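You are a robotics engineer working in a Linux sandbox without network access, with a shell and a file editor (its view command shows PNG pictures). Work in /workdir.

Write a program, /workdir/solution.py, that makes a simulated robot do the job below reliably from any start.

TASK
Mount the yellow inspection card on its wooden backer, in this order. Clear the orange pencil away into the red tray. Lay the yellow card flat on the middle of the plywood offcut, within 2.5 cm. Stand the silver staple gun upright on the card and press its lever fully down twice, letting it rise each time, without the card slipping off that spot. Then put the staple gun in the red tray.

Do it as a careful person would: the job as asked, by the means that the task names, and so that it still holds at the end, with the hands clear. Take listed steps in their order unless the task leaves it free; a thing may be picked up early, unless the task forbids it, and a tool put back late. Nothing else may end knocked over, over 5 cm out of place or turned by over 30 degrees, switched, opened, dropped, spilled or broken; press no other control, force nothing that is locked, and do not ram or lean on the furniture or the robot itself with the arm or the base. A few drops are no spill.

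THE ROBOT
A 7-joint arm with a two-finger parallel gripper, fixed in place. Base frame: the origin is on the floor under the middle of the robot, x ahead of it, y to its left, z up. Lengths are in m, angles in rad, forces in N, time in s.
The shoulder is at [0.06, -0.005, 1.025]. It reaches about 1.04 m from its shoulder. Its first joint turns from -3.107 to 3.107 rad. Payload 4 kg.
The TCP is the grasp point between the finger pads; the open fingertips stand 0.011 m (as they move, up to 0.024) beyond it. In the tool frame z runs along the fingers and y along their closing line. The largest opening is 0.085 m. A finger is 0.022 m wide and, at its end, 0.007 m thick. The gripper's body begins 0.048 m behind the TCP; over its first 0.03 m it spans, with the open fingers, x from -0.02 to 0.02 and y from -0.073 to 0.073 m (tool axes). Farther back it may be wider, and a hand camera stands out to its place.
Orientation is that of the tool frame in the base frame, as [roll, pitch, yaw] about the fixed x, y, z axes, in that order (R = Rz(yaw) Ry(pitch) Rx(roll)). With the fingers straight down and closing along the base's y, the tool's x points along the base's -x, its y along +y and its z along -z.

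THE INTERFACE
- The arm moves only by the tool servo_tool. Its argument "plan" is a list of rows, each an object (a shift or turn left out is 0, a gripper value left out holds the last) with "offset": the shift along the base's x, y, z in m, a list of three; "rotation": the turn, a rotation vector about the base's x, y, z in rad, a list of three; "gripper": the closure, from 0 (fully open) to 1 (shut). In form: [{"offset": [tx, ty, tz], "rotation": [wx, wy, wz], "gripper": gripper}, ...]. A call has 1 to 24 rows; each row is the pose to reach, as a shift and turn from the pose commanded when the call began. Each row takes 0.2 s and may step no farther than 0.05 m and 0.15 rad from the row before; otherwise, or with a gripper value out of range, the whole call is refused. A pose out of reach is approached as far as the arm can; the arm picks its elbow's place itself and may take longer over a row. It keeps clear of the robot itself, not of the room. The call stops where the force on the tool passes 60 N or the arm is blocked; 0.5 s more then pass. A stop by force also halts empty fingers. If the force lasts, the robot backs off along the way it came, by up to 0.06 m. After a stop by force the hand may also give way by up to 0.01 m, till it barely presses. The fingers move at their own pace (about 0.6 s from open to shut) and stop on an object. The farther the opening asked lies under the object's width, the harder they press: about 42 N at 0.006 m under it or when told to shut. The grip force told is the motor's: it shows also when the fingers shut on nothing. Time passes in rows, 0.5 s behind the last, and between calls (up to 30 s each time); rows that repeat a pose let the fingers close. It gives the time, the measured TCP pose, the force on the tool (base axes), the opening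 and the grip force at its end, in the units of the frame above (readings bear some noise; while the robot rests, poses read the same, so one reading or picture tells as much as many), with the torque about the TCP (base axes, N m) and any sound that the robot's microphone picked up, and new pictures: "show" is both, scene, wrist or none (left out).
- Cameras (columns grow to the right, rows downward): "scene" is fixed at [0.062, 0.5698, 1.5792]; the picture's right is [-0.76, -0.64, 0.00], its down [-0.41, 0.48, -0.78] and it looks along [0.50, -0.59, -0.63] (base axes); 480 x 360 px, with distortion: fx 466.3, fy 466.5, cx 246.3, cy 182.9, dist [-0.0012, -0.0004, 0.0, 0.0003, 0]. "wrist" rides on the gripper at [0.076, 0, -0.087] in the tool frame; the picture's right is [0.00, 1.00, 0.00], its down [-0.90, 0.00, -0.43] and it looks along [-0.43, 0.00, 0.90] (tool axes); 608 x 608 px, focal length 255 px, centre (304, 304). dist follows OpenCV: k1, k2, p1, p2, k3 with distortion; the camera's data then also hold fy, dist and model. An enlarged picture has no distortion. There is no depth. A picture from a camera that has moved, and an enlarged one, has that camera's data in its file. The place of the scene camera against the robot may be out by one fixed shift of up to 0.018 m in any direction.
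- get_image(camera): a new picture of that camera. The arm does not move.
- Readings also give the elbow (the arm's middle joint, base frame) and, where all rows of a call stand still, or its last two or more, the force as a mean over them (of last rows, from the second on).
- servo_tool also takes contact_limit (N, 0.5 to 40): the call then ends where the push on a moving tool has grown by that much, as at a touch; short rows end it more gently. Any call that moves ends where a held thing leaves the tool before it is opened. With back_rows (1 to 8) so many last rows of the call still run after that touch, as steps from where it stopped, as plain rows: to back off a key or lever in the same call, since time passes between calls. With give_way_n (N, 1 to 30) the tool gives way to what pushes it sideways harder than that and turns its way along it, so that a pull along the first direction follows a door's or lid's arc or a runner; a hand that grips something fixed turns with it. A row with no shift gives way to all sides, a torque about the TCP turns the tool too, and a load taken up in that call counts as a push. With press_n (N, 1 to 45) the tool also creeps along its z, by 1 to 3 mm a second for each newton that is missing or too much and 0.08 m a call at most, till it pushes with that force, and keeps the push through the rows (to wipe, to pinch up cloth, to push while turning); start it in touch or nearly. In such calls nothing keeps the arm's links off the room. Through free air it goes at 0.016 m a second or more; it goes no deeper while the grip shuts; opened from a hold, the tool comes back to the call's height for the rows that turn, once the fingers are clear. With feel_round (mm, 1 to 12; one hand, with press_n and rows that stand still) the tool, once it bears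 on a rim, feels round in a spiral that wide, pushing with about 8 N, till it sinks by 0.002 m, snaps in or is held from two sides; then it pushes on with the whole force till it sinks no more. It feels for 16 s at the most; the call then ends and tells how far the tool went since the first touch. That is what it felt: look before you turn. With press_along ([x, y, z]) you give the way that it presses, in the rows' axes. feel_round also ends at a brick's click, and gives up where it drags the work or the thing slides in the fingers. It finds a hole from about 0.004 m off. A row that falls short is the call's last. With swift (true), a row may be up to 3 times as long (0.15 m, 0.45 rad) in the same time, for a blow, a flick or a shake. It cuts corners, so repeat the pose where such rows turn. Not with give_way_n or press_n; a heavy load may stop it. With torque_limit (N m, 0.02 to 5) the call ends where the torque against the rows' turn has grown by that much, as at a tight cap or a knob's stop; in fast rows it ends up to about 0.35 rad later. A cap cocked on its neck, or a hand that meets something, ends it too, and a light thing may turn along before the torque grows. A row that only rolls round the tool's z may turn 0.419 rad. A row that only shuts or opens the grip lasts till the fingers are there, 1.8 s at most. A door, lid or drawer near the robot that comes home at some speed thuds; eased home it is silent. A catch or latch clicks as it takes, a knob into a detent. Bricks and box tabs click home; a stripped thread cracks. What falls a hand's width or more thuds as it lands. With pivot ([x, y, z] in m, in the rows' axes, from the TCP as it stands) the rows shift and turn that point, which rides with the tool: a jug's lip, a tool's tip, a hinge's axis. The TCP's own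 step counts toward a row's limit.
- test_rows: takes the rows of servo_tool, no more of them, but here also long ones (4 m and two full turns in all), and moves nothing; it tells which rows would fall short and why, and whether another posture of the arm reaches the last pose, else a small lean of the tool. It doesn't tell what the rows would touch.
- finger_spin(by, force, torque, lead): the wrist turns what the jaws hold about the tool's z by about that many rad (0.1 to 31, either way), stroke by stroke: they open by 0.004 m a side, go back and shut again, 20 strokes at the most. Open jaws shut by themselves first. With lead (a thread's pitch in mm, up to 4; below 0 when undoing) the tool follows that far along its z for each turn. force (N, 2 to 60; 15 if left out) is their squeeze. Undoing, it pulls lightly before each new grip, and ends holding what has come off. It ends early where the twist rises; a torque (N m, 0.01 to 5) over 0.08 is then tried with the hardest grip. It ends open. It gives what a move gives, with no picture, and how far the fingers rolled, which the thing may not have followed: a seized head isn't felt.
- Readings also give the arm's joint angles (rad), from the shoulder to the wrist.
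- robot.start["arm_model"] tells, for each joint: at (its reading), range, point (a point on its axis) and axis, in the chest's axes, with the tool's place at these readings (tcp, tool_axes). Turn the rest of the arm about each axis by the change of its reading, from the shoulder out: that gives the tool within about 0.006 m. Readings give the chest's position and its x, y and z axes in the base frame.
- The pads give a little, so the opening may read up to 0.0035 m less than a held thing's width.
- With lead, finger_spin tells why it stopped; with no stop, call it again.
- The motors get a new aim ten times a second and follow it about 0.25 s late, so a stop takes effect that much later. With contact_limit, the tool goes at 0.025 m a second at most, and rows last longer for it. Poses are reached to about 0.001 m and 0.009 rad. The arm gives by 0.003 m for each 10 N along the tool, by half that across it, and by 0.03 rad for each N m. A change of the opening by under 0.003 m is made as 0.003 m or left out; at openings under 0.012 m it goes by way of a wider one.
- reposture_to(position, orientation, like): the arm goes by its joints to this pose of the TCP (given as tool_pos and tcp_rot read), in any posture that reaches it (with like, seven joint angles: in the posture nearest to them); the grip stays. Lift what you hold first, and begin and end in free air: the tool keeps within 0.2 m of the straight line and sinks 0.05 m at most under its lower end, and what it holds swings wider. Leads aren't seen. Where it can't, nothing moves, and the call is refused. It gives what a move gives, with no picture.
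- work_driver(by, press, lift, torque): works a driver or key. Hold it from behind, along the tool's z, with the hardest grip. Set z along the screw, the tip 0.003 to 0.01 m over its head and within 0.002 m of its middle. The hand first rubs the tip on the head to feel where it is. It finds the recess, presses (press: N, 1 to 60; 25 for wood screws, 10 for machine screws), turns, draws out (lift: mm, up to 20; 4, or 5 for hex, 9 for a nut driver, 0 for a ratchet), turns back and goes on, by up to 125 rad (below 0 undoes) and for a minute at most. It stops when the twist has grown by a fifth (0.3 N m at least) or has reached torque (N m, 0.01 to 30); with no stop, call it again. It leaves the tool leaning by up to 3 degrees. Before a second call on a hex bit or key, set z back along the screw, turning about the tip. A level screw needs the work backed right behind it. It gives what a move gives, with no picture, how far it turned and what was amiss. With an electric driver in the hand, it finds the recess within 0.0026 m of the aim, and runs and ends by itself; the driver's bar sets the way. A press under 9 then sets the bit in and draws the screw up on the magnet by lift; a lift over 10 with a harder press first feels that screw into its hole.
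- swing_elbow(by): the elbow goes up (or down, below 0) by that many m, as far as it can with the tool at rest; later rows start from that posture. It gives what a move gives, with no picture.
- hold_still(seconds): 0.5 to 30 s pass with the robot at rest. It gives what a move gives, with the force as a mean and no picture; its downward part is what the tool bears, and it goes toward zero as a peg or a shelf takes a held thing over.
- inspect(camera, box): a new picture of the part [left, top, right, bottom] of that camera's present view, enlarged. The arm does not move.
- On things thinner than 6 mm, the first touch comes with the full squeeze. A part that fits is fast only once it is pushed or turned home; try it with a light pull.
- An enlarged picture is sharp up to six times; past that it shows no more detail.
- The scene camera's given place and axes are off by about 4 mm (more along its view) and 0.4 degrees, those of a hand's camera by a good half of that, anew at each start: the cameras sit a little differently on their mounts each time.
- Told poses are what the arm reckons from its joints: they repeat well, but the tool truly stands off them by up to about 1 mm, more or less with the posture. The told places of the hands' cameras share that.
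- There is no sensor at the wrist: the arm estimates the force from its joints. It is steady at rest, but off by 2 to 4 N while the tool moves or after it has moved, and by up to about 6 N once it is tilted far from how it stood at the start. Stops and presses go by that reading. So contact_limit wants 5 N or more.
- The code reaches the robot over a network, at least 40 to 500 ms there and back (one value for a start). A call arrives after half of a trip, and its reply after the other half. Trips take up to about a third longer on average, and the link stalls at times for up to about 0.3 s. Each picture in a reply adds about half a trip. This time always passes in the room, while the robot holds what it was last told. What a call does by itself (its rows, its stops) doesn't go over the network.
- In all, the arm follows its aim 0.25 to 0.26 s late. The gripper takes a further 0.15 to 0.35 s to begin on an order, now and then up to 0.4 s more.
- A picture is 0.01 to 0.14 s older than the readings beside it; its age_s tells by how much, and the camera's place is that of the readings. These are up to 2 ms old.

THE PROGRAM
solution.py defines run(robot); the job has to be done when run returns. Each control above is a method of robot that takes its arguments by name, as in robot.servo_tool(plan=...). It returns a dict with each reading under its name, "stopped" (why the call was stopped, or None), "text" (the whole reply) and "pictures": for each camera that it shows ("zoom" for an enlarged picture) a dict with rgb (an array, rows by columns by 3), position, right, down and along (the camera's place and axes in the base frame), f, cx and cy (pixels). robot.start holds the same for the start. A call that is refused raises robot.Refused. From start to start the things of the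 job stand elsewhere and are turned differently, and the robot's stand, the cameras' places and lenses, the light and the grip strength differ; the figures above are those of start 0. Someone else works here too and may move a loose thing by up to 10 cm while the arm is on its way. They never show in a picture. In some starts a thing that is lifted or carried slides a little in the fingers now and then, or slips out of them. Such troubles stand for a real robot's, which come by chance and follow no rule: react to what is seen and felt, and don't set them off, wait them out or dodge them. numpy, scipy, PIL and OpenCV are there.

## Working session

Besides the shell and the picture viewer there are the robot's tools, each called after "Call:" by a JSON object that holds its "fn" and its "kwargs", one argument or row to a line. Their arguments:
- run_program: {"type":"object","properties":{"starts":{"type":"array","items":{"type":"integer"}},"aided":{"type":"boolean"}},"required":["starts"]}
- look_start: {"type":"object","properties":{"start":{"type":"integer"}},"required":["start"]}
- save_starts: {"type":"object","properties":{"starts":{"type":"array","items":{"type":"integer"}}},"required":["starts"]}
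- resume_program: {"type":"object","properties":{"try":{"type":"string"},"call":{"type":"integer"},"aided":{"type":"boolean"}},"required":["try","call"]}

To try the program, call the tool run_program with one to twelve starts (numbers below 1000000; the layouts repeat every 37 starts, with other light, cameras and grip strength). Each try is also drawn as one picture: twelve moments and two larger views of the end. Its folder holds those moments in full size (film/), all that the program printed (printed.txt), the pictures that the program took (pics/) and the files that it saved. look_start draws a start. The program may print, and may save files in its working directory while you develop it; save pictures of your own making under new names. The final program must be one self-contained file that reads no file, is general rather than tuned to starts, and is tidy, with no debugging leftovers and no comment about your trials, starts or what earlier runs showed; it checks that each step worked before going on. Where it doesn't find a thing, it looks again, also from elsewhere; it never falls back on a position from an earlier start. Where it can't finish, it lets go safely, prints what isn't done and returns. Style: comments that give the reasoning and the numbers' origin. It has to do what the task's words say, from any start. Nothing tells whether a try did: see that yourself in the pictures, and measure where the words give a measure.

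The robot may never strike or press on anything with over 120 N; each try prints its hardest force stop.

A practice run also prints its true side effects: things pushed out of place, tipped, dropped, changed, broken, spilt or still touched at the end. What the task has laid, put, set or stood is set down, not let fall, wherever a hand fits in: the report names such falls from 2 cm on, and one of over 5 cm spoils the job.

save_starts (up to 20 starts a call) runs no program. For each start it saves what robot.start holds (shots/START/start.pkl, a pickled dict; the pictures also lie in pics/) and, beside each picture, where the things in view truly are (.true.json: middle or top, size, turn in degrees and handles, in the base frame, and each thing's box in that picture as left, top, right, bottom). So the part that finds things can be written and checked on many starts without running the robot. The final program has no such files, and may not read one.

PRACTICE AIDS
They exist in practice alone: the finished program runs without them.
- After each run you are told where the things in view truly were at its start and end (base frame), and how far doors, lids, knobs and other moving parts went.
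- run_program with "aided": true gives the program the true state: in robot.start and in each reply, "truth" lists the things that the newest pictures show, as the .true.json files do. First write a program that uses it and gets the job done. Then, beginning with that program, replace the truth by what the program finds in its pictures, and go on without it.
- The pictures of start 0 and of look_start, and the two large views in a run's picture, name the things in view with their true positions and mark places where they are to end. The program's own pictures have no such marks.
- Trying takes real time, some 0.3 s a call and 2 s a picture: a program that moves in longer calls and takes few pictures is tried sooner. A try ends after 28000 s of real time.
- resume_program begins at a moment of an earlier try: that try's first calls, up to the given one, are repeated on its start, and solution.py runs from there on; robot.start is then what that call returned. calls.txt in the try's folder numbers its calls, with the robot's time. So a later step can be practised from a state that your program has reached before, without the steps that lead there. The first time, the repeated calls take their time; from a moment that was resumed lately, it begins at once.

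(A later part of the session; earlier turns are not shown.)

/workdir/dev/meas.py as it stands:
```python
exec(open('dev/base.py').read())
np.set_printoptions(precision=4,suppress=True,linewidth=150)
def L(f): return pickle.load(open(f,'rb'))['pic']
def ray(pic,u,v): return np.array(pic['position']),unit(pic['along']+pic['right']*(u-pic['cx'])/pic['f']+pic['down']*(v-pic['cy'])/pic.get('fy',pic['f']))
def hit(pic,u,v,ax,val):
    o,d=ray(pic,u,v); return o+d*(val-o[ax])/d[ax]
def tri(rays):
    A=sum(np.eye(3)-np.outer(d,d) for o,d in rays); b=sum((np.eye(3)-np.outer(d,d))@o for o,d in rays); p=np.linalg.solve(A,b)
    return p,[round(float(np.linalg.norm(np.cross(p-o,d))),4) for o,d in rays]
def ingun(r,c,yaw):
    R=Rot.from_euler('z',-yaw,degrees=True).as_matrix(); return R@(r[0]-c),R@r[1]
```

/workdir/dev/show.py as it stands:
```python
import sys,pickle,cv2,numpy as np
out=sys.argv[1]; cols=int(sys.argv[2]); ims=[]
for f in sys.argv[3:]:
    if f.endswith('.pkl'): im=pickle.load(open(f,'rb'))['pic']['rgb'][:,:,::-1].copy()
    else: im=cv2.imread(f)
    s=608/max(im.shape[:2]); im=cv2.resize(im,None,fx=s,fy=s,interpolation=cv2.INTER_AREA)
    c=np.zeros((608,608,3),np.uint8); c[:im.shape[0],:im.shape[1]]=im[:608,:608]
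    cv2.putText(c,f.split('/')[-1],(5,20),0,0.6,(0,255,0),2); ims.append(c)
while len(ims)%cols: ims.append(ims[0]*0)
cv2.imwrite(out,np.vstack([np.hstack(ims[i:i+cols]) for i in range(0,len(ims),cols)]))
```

Call:
{"fn": "run_program", "kwargs": {
  "starts": [13],
  "aided": true
}}

```text
start 13: the program ran to its end; ended at 100 s after 71 calls; force stops 0; side effects: stapler is still touched; stapler lever is still touched; picture: runs/005_start13/film.png
truly, at the start (base frame, m): carpenter pencil middle [0.42, -0.031, 0.902], turned -90.0 degrees; punch list tray top [0.59, 0.25, 0.884], turned 0.0 degrees; inspection placard middle [0.649, -0.136, 0.881], turned 0.0 degrees; plywood offcut middle [0.42, -0.019, 0.889], turned -112.0 degrees; staple gun middle [0.59, 0.03, 0.93], turned -90.0 degrees; staple gun lever middle [0.59, 0.04, 1.003], turned to -0.0 degrees (shut 0.0, open 17.0); punch list tray middle [0.59, 0.25, 0.91], turned 0.0 degrees; impact driver direction switch middle [0.744, 0.049, 1.126], turned to 0.0 degrees (shut 0.0, open 50.0); impact driver chuck middle [0.759, 0.134, 1.088], turned to -0.0 degrees (shut 0.0, open 360.0); impact driver middle [0.748, 0.07, 1.028], turned 80.0 degrees; impact driver trigger middle [0.756, 0.116, 1.029], slid to -0.0 (shut 0.0, open 0.008); cordless drill chuck middle [0.822, 0.071, 1.088], turned to 0.0 degrees (shut 0.0, open 360.0); battery pack release button middle [0.76, 0.142, 0.921], turned to -0.0 degrees (shut 0.0, open 14.0); battery pack middle [0.75, 0.083, 0.909], turned 80.0 degrees
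truly, at the end (base frame, m): carpenter pencil middle [0.42, -0.031, 0.902], turned -90.0 degrees; punch list tray top [0.59, 0.25, 0.884], turned 0.0 degrees; inspection placard middle [0.654, -0.125, 0.881], turned 6.0 degrees; plywood offcut middle [0.42, -0.019, 0.889], turned -112.0 degrees; staple gun middle [0.495, -0.021, 0.99], turned -124.0 degrees; staple gun lever middle [0.501, -0.013, 1.063], turned to -0.0 degrees (shut 0.0, open 17.0); impact driver middle [0.748, 0.07, 1.028], turned 80.0 degrees; impact driver direction switch middle [0.744, 0.049, 1.126], turned to 0.0 degrees (shut 0.0, open 50.0); impact driver trigger middle [0.756, 0.116, 1.029], slid to -0.0 (shut 0.0, open 0.008); battery pack middle [0.75, 0.083, 0.909], turned 80.0 degrees; impact driver chuck middle [0.759, 0.134, 1.088], turned to -0.0 degrees (shut 0.0, open 360.0); punch list tray middle [0.59, 0.25, 0.91], turned 0.0 degrees; end cabinet top drawer middle [0.64, -0.025, 0.714], slid to 0.0 (shut 0.0, open 0.4); cordless drill trigger middle [0.837, 0.031, 1.029], slid to -0.0 (shut 0.0, open 0.008); cordless drill chuck middle [0.822, 0.071, 1.088], turned to 0.0 degrees (shut 0.0, open 360.0); cordless drill middle [0.852, -0.012, 1.028], turned 110.0 degrees
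truly, parts that move: staple gun lever turns from 0 (shut) to 17 (open) degrees: -0 at the start, -0 to 17 on the way, -0 at the end; impact driver direction switch turns from 0 (shut) to 50 (open) degrees: 0 at the start, 0 to 0 on the way, 0 at the end; impact driver chuck turns from 0 (shut) to 360 (open) degrees: -0 at the start, -0 to -0 on the way, -0 at the end; impact driver trigger slides from 0 (shut) to 8 (open) mm: -0 at the start, -0 to -0 on the way, -0 at the end; cordless drill chuck turns from 0 (shut) to 360 (open) degrees: 0 at the start, 0 to 0 on the way, 0 at the end; battery pack release button turns from 0 (shut) to 14 (open) degrees: -0 at the start, -0 to -0 on the way, -0 at the end; cordless drill direction switch turns from 0 (shut) to 50 (open) degrees: -0 at the start, -0 to -0 on the way, -0 at the end; cordless drill trigger slides from 0 (shut) to 8 (open) mm: -0 at the start, -0 to -0 on the way, -0 at the end
06, 0.0837, 1.0049] [-6.1, 5.2, 36.7] lever 17.0 (['mean force: [-6.12, 5.26, 36.7]', "joints allow a turn about the tool's z of: [1.92, -5.411]"], None)
19 [0.5906, 0.0837, 1.0048] [-7.6, 5.0, 42.6] lever 17.0 (['mean force: [-7.65, 4.93, 42.53]', "joints allow a turn about the tool's z of: [1.92, -5.411]"], None)
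20 [0.5906, 0.0837, 1.0047] [-9.2, 4.7, 48.2] lever 17.0 (['mean force: [-9.32, 4.58, 48.36]', "joints allow a turn about the tool's z of: [1.92, -5.411]"], None)
21 [0.5906, 0.0838, 1.0047] [-11.0, 4.2, 54.3] lever 17.0 (['mean force: [-11.1, 4.19, 54.23]', "joints allow a turn about the tool's z of: [1.92, -5.411]"], None)
{'name': 'staple gun', 'centre': [0.59, 0.03, 0.93], 'size': [0.18, 0.05, 0.1], 'yaw': -90.0, 'tilt': 0, 'foot_top_z': [0.88, 0.98], 'handles': [[0.59, 0.05, 0.949]]}
(["joints allow a turn about the tool's z of: [1.396, -5.236]"], None) -0.0
at gun t 80.4 pos [0.5901, 0.0197, 0.9671] cmd [0.59  0.02  0.968] F [0.1, 0.7, 0.2] T [0.02, -0.17, -0.09] w 0.0597 ff 0.1 q [-0.031, 0.59, -0.119, 1.304, 0.072, 1.251, -1.663]
-0.0
closed t 83.5 pos [0.5903, 0.0202, 0.9674] cmd [0.59  0.02  0.968] F [-0.4, -0.2, 0.0] T [0.38, -0.3, -0.25] w 0.0377 ff 26.5 q [-0.03, 0.592, -0.119, 1.3, 0.072, 1.257, -1.665]
{'name': 'staple gun', 'centre': [0.59, 0.03, 0.93], 'size': [0.18, 0.05, 0.1], 'yaw': -90.0, 'tilt': 0, 'foot_top_z': [0.88, 0.98], 'handles': [[0.59, 0.05, 0.949]]} -0.0
lifted t 88.3 pos [0.5904, 0.0195, 0.9972] cmd [0.59  0.02  0.998] F [-0.1, 0.9, -8.9] T [-0.01, -0.15, -0.18] w 0.0377 ff 26.6 q [-0.028, 0.572, -0.115, 1.234, 0.065, 1.342, -1.656]
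{'name': 'staple gun', 'centre': [0.59, 0.029, 0.96], 'size': [0.18, 0.05, 0.1], 'yaw': -90.0, 'tilt': 0, 'foot_top_z': [0.909, 1.01], 'handles': [[0.59, 0.049, 0.979]]} -0.0
moved t 92.2 pos [0.4903, -0.0302, 1.0268] cmd [ 0.49  -0.03   1.028] F [0.1, 0.9, -10.1] T [-0.17, 0.01, -0.12] w 0.0377 ff 27.4 q [-0.29, 0.333, -0.3, 1.534, 0.101, 1.29, -0.696]
{'name': 'staple gun', 'centre': [0.483, -0.024, 0.989], 'size': [0.18, 0.05, 0.1], 'yaw': -39.0, 'tilt': 0, 'foot_top_z': [0.939, 1.04], 'handles': [[0.467, -0.011, 1.008]]} -0.0
moved t 98.1 pos [0.49, -0.0297, 1.0272] cmd [ 0.49  -0.03   1.028] F [0.8, 1.4, -8.2] T [-0.06, -0.09, 0.04] w 0.0377 ff 26.5 q [-0.098, 0.314, -0.035, 1.543, 0.01, 1.286, -2.105]
{'name': 'staple gun', 'centre': [0.495, -0.021, 0.99], 'size': [0.18, 0.05, 0.1], 'yaw': -124.0, 'tilt': 0, 'foot_top_z': [0.939, 1.04], 'handles': [[0.507, -0.005, 1.009]]} -0.0
```

```bash
cd /workdir; R=runs/005_start13; sed -e "s/joints allow a turn[^\"]*//" -e "s/ q \[.*//" -e "s/(\['mean force[^']*',//" $R/printed.txt | head -39 | cut -c1-260; python3 dev/show.py view/a.png 3 $R/gtopz.pkl $R/press.pkl $R/grip.pkl $R/gripw.pkl $R/side.pkl $R/side2.pkl
```

```text
h dt 12.0 dq 3.83 like [-0.431  0.388 -0.137  1.044  0.052  1.713 -1.26 ] got [-0.408, 0.389, -0.099, 1.04, 0.04, 1.716, -1.25] err [ 0.0001 -0.0002  0.0004] None
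over t 13.8 pos [0.6496, -0.1356, 1.033] cmd [ 0.649 -0.136  1.033] F [-0.7, 1.0, -0.4] T [-0.12, 0.0, 0.06] w 0.0771 ff 0.1
low t 15.2 pos [0.6489, -0.1358, 0.9175] cmd [ 0.649 -0.136  0.918] F [0.1, 1.1, 1.6] T [0.02, -0.06, -0.04] w 0.0771 ff 0.0
touch t 18.9 pos [0.6498, -0.1356, 0.8991] cmd [ 0.6498 -0.1356  0.8991] F [-0.5, -0.5, 2.9] T [0.14, -0.07, 0.0] w 0.0716 ff 0.1
(["", "stopped in row 14: the force on the tool changed by as much as was asked; the commanded pose now lies on the row's line, as far along as the tool got"], "stopped in row 14: the force on the tool changed by as much as was asked; the commanded pose now li
press t 20.4 pos [0.6495, -0.1355, 0.8972] cmd [ 0.6495 -0.1355  0.8972] F [-0.8, -0.1, 6.6] T [0.08, 0.05, -0.01] w 0.0771 ff 1.5
 ""], None)
   card [0.649, -0.136, 0.881] 0.0 0
twist .5 t 24.4 pos [0.6499, -0.1359, 0.8967] cmd [ 0.6499 -0.1359  0.8967] F [-0.3, 1.4, 7.5] T [-0.16, -0.03, -0.21] w 0.0789 ff 2.3
([""], None)
   card [0.655, -0.136, 0.881] 23.0 0
drag -30 t 26.8 pos [0.6497, -0.1564, 0.8986] cmd [ 0.6497 -0.1564  0.8986] F [-0.2, 0.3, 2.1] T [-0.05, 0.2, -0.11] w 0.0728 ff 0.5
(["", 'stopped in row 6: the held thing left the tool; the commanded pose is now the measured one'], 'stopped in row 6: the held thing left the tool; the commanded pose is now the measured one')
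   card [0.656, -0.154, 0.881] 24.0 0
back t 29.3 pos [0.6505, -0.1267, 0.8976] cmd [ 0.6505 -0.1267  0.8976] F [1.3, -1.5, 3.3] T [0.26, -0.02, 0.01] w 0.0771 ff 0.8
([""], None)
   card [0.655, -0.125, 0.881] 6.0 0
up t 32.1 pos [0.6494, -0.1258, 0.9945] cmd [ 0.6494 -0.1258  0.9945] F [1.0, 0.3, -1.2] T [0.13, 0.14, -0.12] w 0.0768 ff 0.0
   card [0.654, -0.125, 0.881] 6.0 0
 t 36.0 pos [0.5612, 0.0299, 1.1004] cmd [0.56 0.03 1.1 ] F [0.4, 0.3, -0.4] T [0.0, -0.08, -0.03] w 0.0 ff 24.9
over lever t 38.7 pos [0.5905, 0.0802, 1.0557] cmd [0.59  0.08  1.055] F [-1.3, -1.1, -0.1] T [0.22, -0.04, 0.06] w 0.0 ff 24.9
0 [0.5906, 0.0799, 1.0517] [0.2, 0.1, 0.3] lever -0.0  ""], None)
1 [0.5907, 0.0799, 1.0473] [0.1, -1.4, 0.3] lever -0.0  ""], None)
2 [0.5907, 0.0799, 1.0432] [-0.2, 0.0, 1.3] lever -0.0  ""], None)
3 [0.5907, 0.0799, 1.043] [-1.4, -0.2, 7.0] lever -0.0  ""], None)
4 [0.5907, 0.0802, 1.042] [-2.5, -0.5, 11.2] lever 0.5  ""], None)
5 [0.5908, 0.0805, 1.0394] [0.5, 1.3, 11.0] lever 1.6  ""], None)
6 [0.5908, 0.0813, 1.0361] [-1.7, 1.1, 13.1] lever 3.0  ""], None)
7 [0.5907, 0.082, 1.0329] [-2.7, 2.3, 13.5] lever 4.4  ""], None)
8 [0.5906, 0.0826, 1.0286] [-2.0, 3.3, 14.6] lever 6.1  ""], None)
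9 [0.5905, 0.0828, 1.0252] [-1.9, 3.4, 14.8] lever 7.5  ""], None)
10 [0.5907, 0.0832, 1.022] [-1.8, 4.3, 15.9] lever 9.0  ""], None)
11 [0.5908, 0.0836, 1.0183] [-0.5, 3.9, 16.0] lever 10.4  "", 'heard: click'], None)
12 [0.5908, 0.0837, 1.0163] [-2.0, 4.3, 18.4] lever 11.4  ""], None)
13 [0.5906, 0.0838, 1.0138] [-3.4, 4.8, 20.6] lever 12.6  ""], None)
14 [0.5908, 0.0839, 1.0111] [-3.0, 5.2, 22.7] lever 13.9  ""], None)
15 [0.5905, 0.084, 1.0077] [-3.5, 3.6, 24.8] lever 15.7  ""], None)
16 [0.5907, 0.0837, 1.005] [-3.7, 5.7, 26.2] lever 17.0  "", 'heard: thud'], None)
17 [0.5907, 0.0837, 1.0049] [-4.6, 5.5, 30.7] lever 17.0  ""], None)
```

View /workdir/view/a.png

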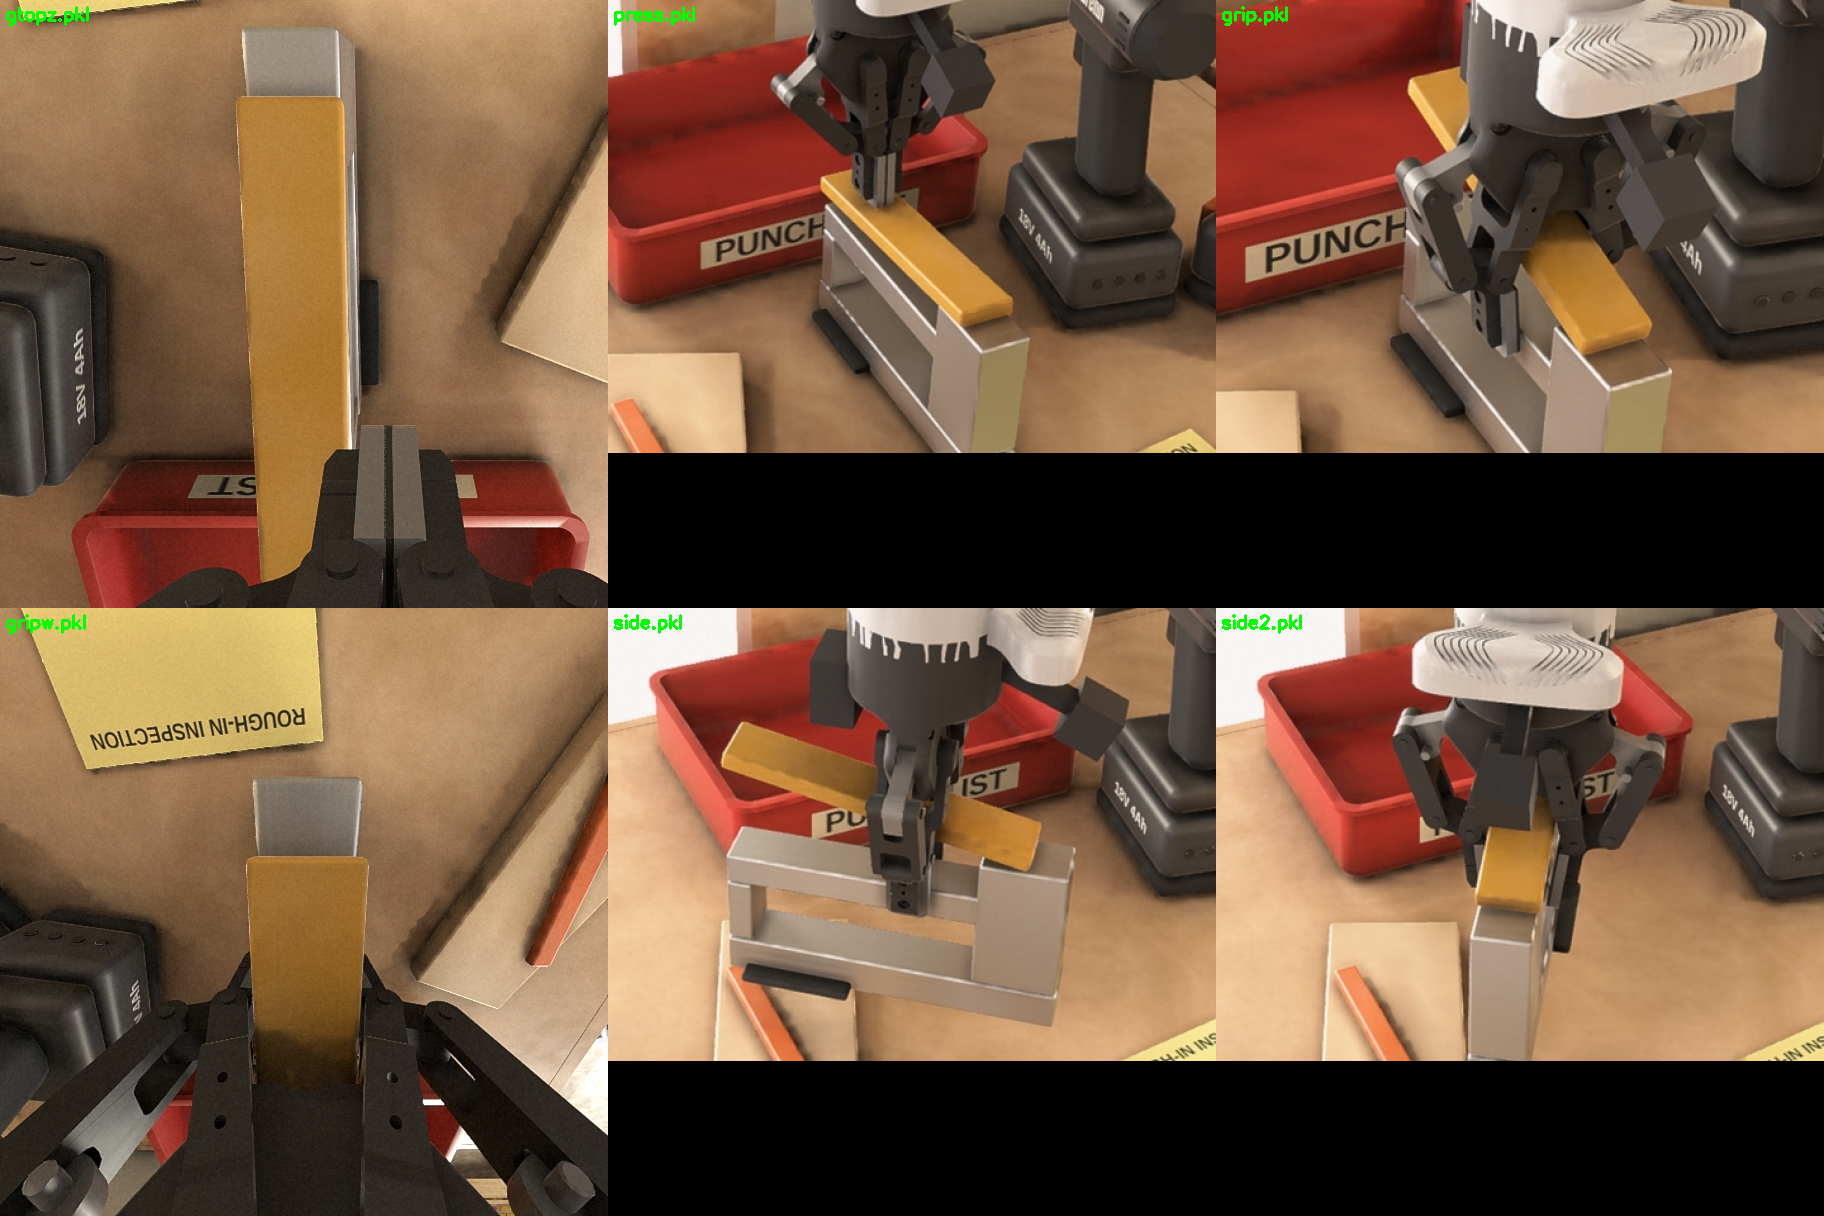

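```bash
cd /workdir; cat > dev/t3.py <<'E'
exec(open('dev/meas.py').read())
g2=L('runs/004_start13/g2.pkl'); gt=L('runs/005_start13/gtopz.pkl'); gw=L('runs/005_start13/gripw.pkl'); pr=L('runs/005_start13/press.pkl')
I=lambda pic,u,v: ingun(ray(pic,u,v),[0.59,0.03,0.88],-90)
def H(r,ax,val): o,d=r; return o+d*(val-o[ax])/d[ax]
print('head front',H(I(gt,243,30),2,0.1),H(I(gt,339,30),2,0.1),H(I(gw,254,779-608),2,0.1),H(I(gw,362,779-608),2,0.1))
print('lever front',H(I(gt,236,97),2,0.111),H(I(gt,344,97),2,0.111),H(I(gw,247,857-608),2,0.111),H(I(gw,368,857-608),2,0.111))
print('foot',H(I(gt,378,280),2,0.006),H(I(gt,378,385),2,0.006))
print('g2 lever rear', H(I(g2,203,40),1,-0.015),H(I(g2,280,30),1,0.015))
print('g2 bar rear',H(I(g2,217,190),1,-0.013),'head rear',H(I(g2,313,320),1,-0.015))
# plywood, pencil
v=L('runs/003_start0/v2z.pkl'); v1=L('runs/003_start0/v1z.pkl'); cl=L('runs/004_start13/closed.pkl')
P=lambda pic,u,v,c: H(ingun(ray(pic,u,v),c,-112),2,0.018)
c=[0.47,-0.019,0.88]
print('ply',[P(v1,u-608,w,c) for u,w in ((884,248),(1128,349),(1087,422),(852,331))])
print('ply',[P(cl,u-608,w,[0.42,-0.019,0.88]) for u,w in ((741,240),(952,249),(946,311),(754,303))])
Q=lambda pic,u,v,c: H(ingun(ray(pic,u,v),c,-90),2,0.008)
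print('pencil',[Q(v,u-1216,w,[0.47,-0.031,0.898]) for u,w in ((1283,171),(1317,159),(1317,182),(1559,159),(1559,182))])
# hand
hs=[pickle.load(open(f'runs/004_start13/hand{i}.pkl','rb')) for i in range(5)]
s=480/608
def hr(i,u,v): d=hs[i]; o,r=ray(d['pic'],u*d['pic']['rgb'].shape[1]/608,v*d['pic']['rgb'].shape[1]/608); return d['rot'].T@(o-d['pos']),d['rot'].T@r
print(hs[4]['pic']['rgb'].shape)
for n,(u,v) in dict(tip=(1522,392),boxlo=(1398,207),boxhi=(1398,120),camlo=(1733,192),camout=(1760,150),camin=(1690,170),modout=(1728,85)).items(): print(n,H(hr(4,u-1216,v),1,0.0))
E
python3 dev/t3.py
```

```text
head front [0.0869 0.0133 0.1   ] [ 0.0868 -0.0152  0.1   ] [0.0874 0.0139 0.1   ] [ 0.0873 -0.014   0.1   ]
lever front [0.069  0.0149 0.111 ] [ 0.0689 -0.0168  0.111 ] [0.0698 0.0153 0.111 ] [ 0.0697 -0.0148  0.111 ]
foot [-0.0206 -0.025   0.006 ] [-0.081  -0.0245  0.006 ]
g2 lever rear [-0.0826 -0.015   0.1427] [-0.0803  0.015   0.1443]
g2 bar rear [-0.0817 -0.013   0.0787] head rear [ 0.0542 -0.015   0.1032]
ply [array([ 0.1172, -0.0407,  0.018 ]), array([-0.1232, -0.0412,  0.018 ]), array([-0.1254,  0.0386,  0.018 ]), array([0.119 , 0.0381, 0.018 ])]
ply [array([-0.1172,  0.0399,  0.018 ]), array([0.1197, 0.0391, 0.018 ]), array([ 0.1206, -0.0402,  0.018 ]), array([-0.1205, -0.0384,  0.018 ])]
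pencil [array([ 0.0833, -0.0015,  0.008 ]), array([ 0.0595, -0.0097,  0.008 ]), array([0.0639, 0.0063, 0.008 ]), array([-0.0911, -0.01  ,  0.008 ]), array([-0.0918,  0.006 ,  0.008 ])]
(358, 480, 3)
tip [0.0012 0.     0.0431]
boxlo [-0.0541  0.     -0.0627]
boxhi [-0.0528  0.     -0.1057]
camlo [ 0.0927  0.     -0.0645]
camout [ 0.1026  0.     -0.0854]
camin [ 0.0727  0.     -0.0765]
modout [ 0.0858  0.     -0.1175]
```

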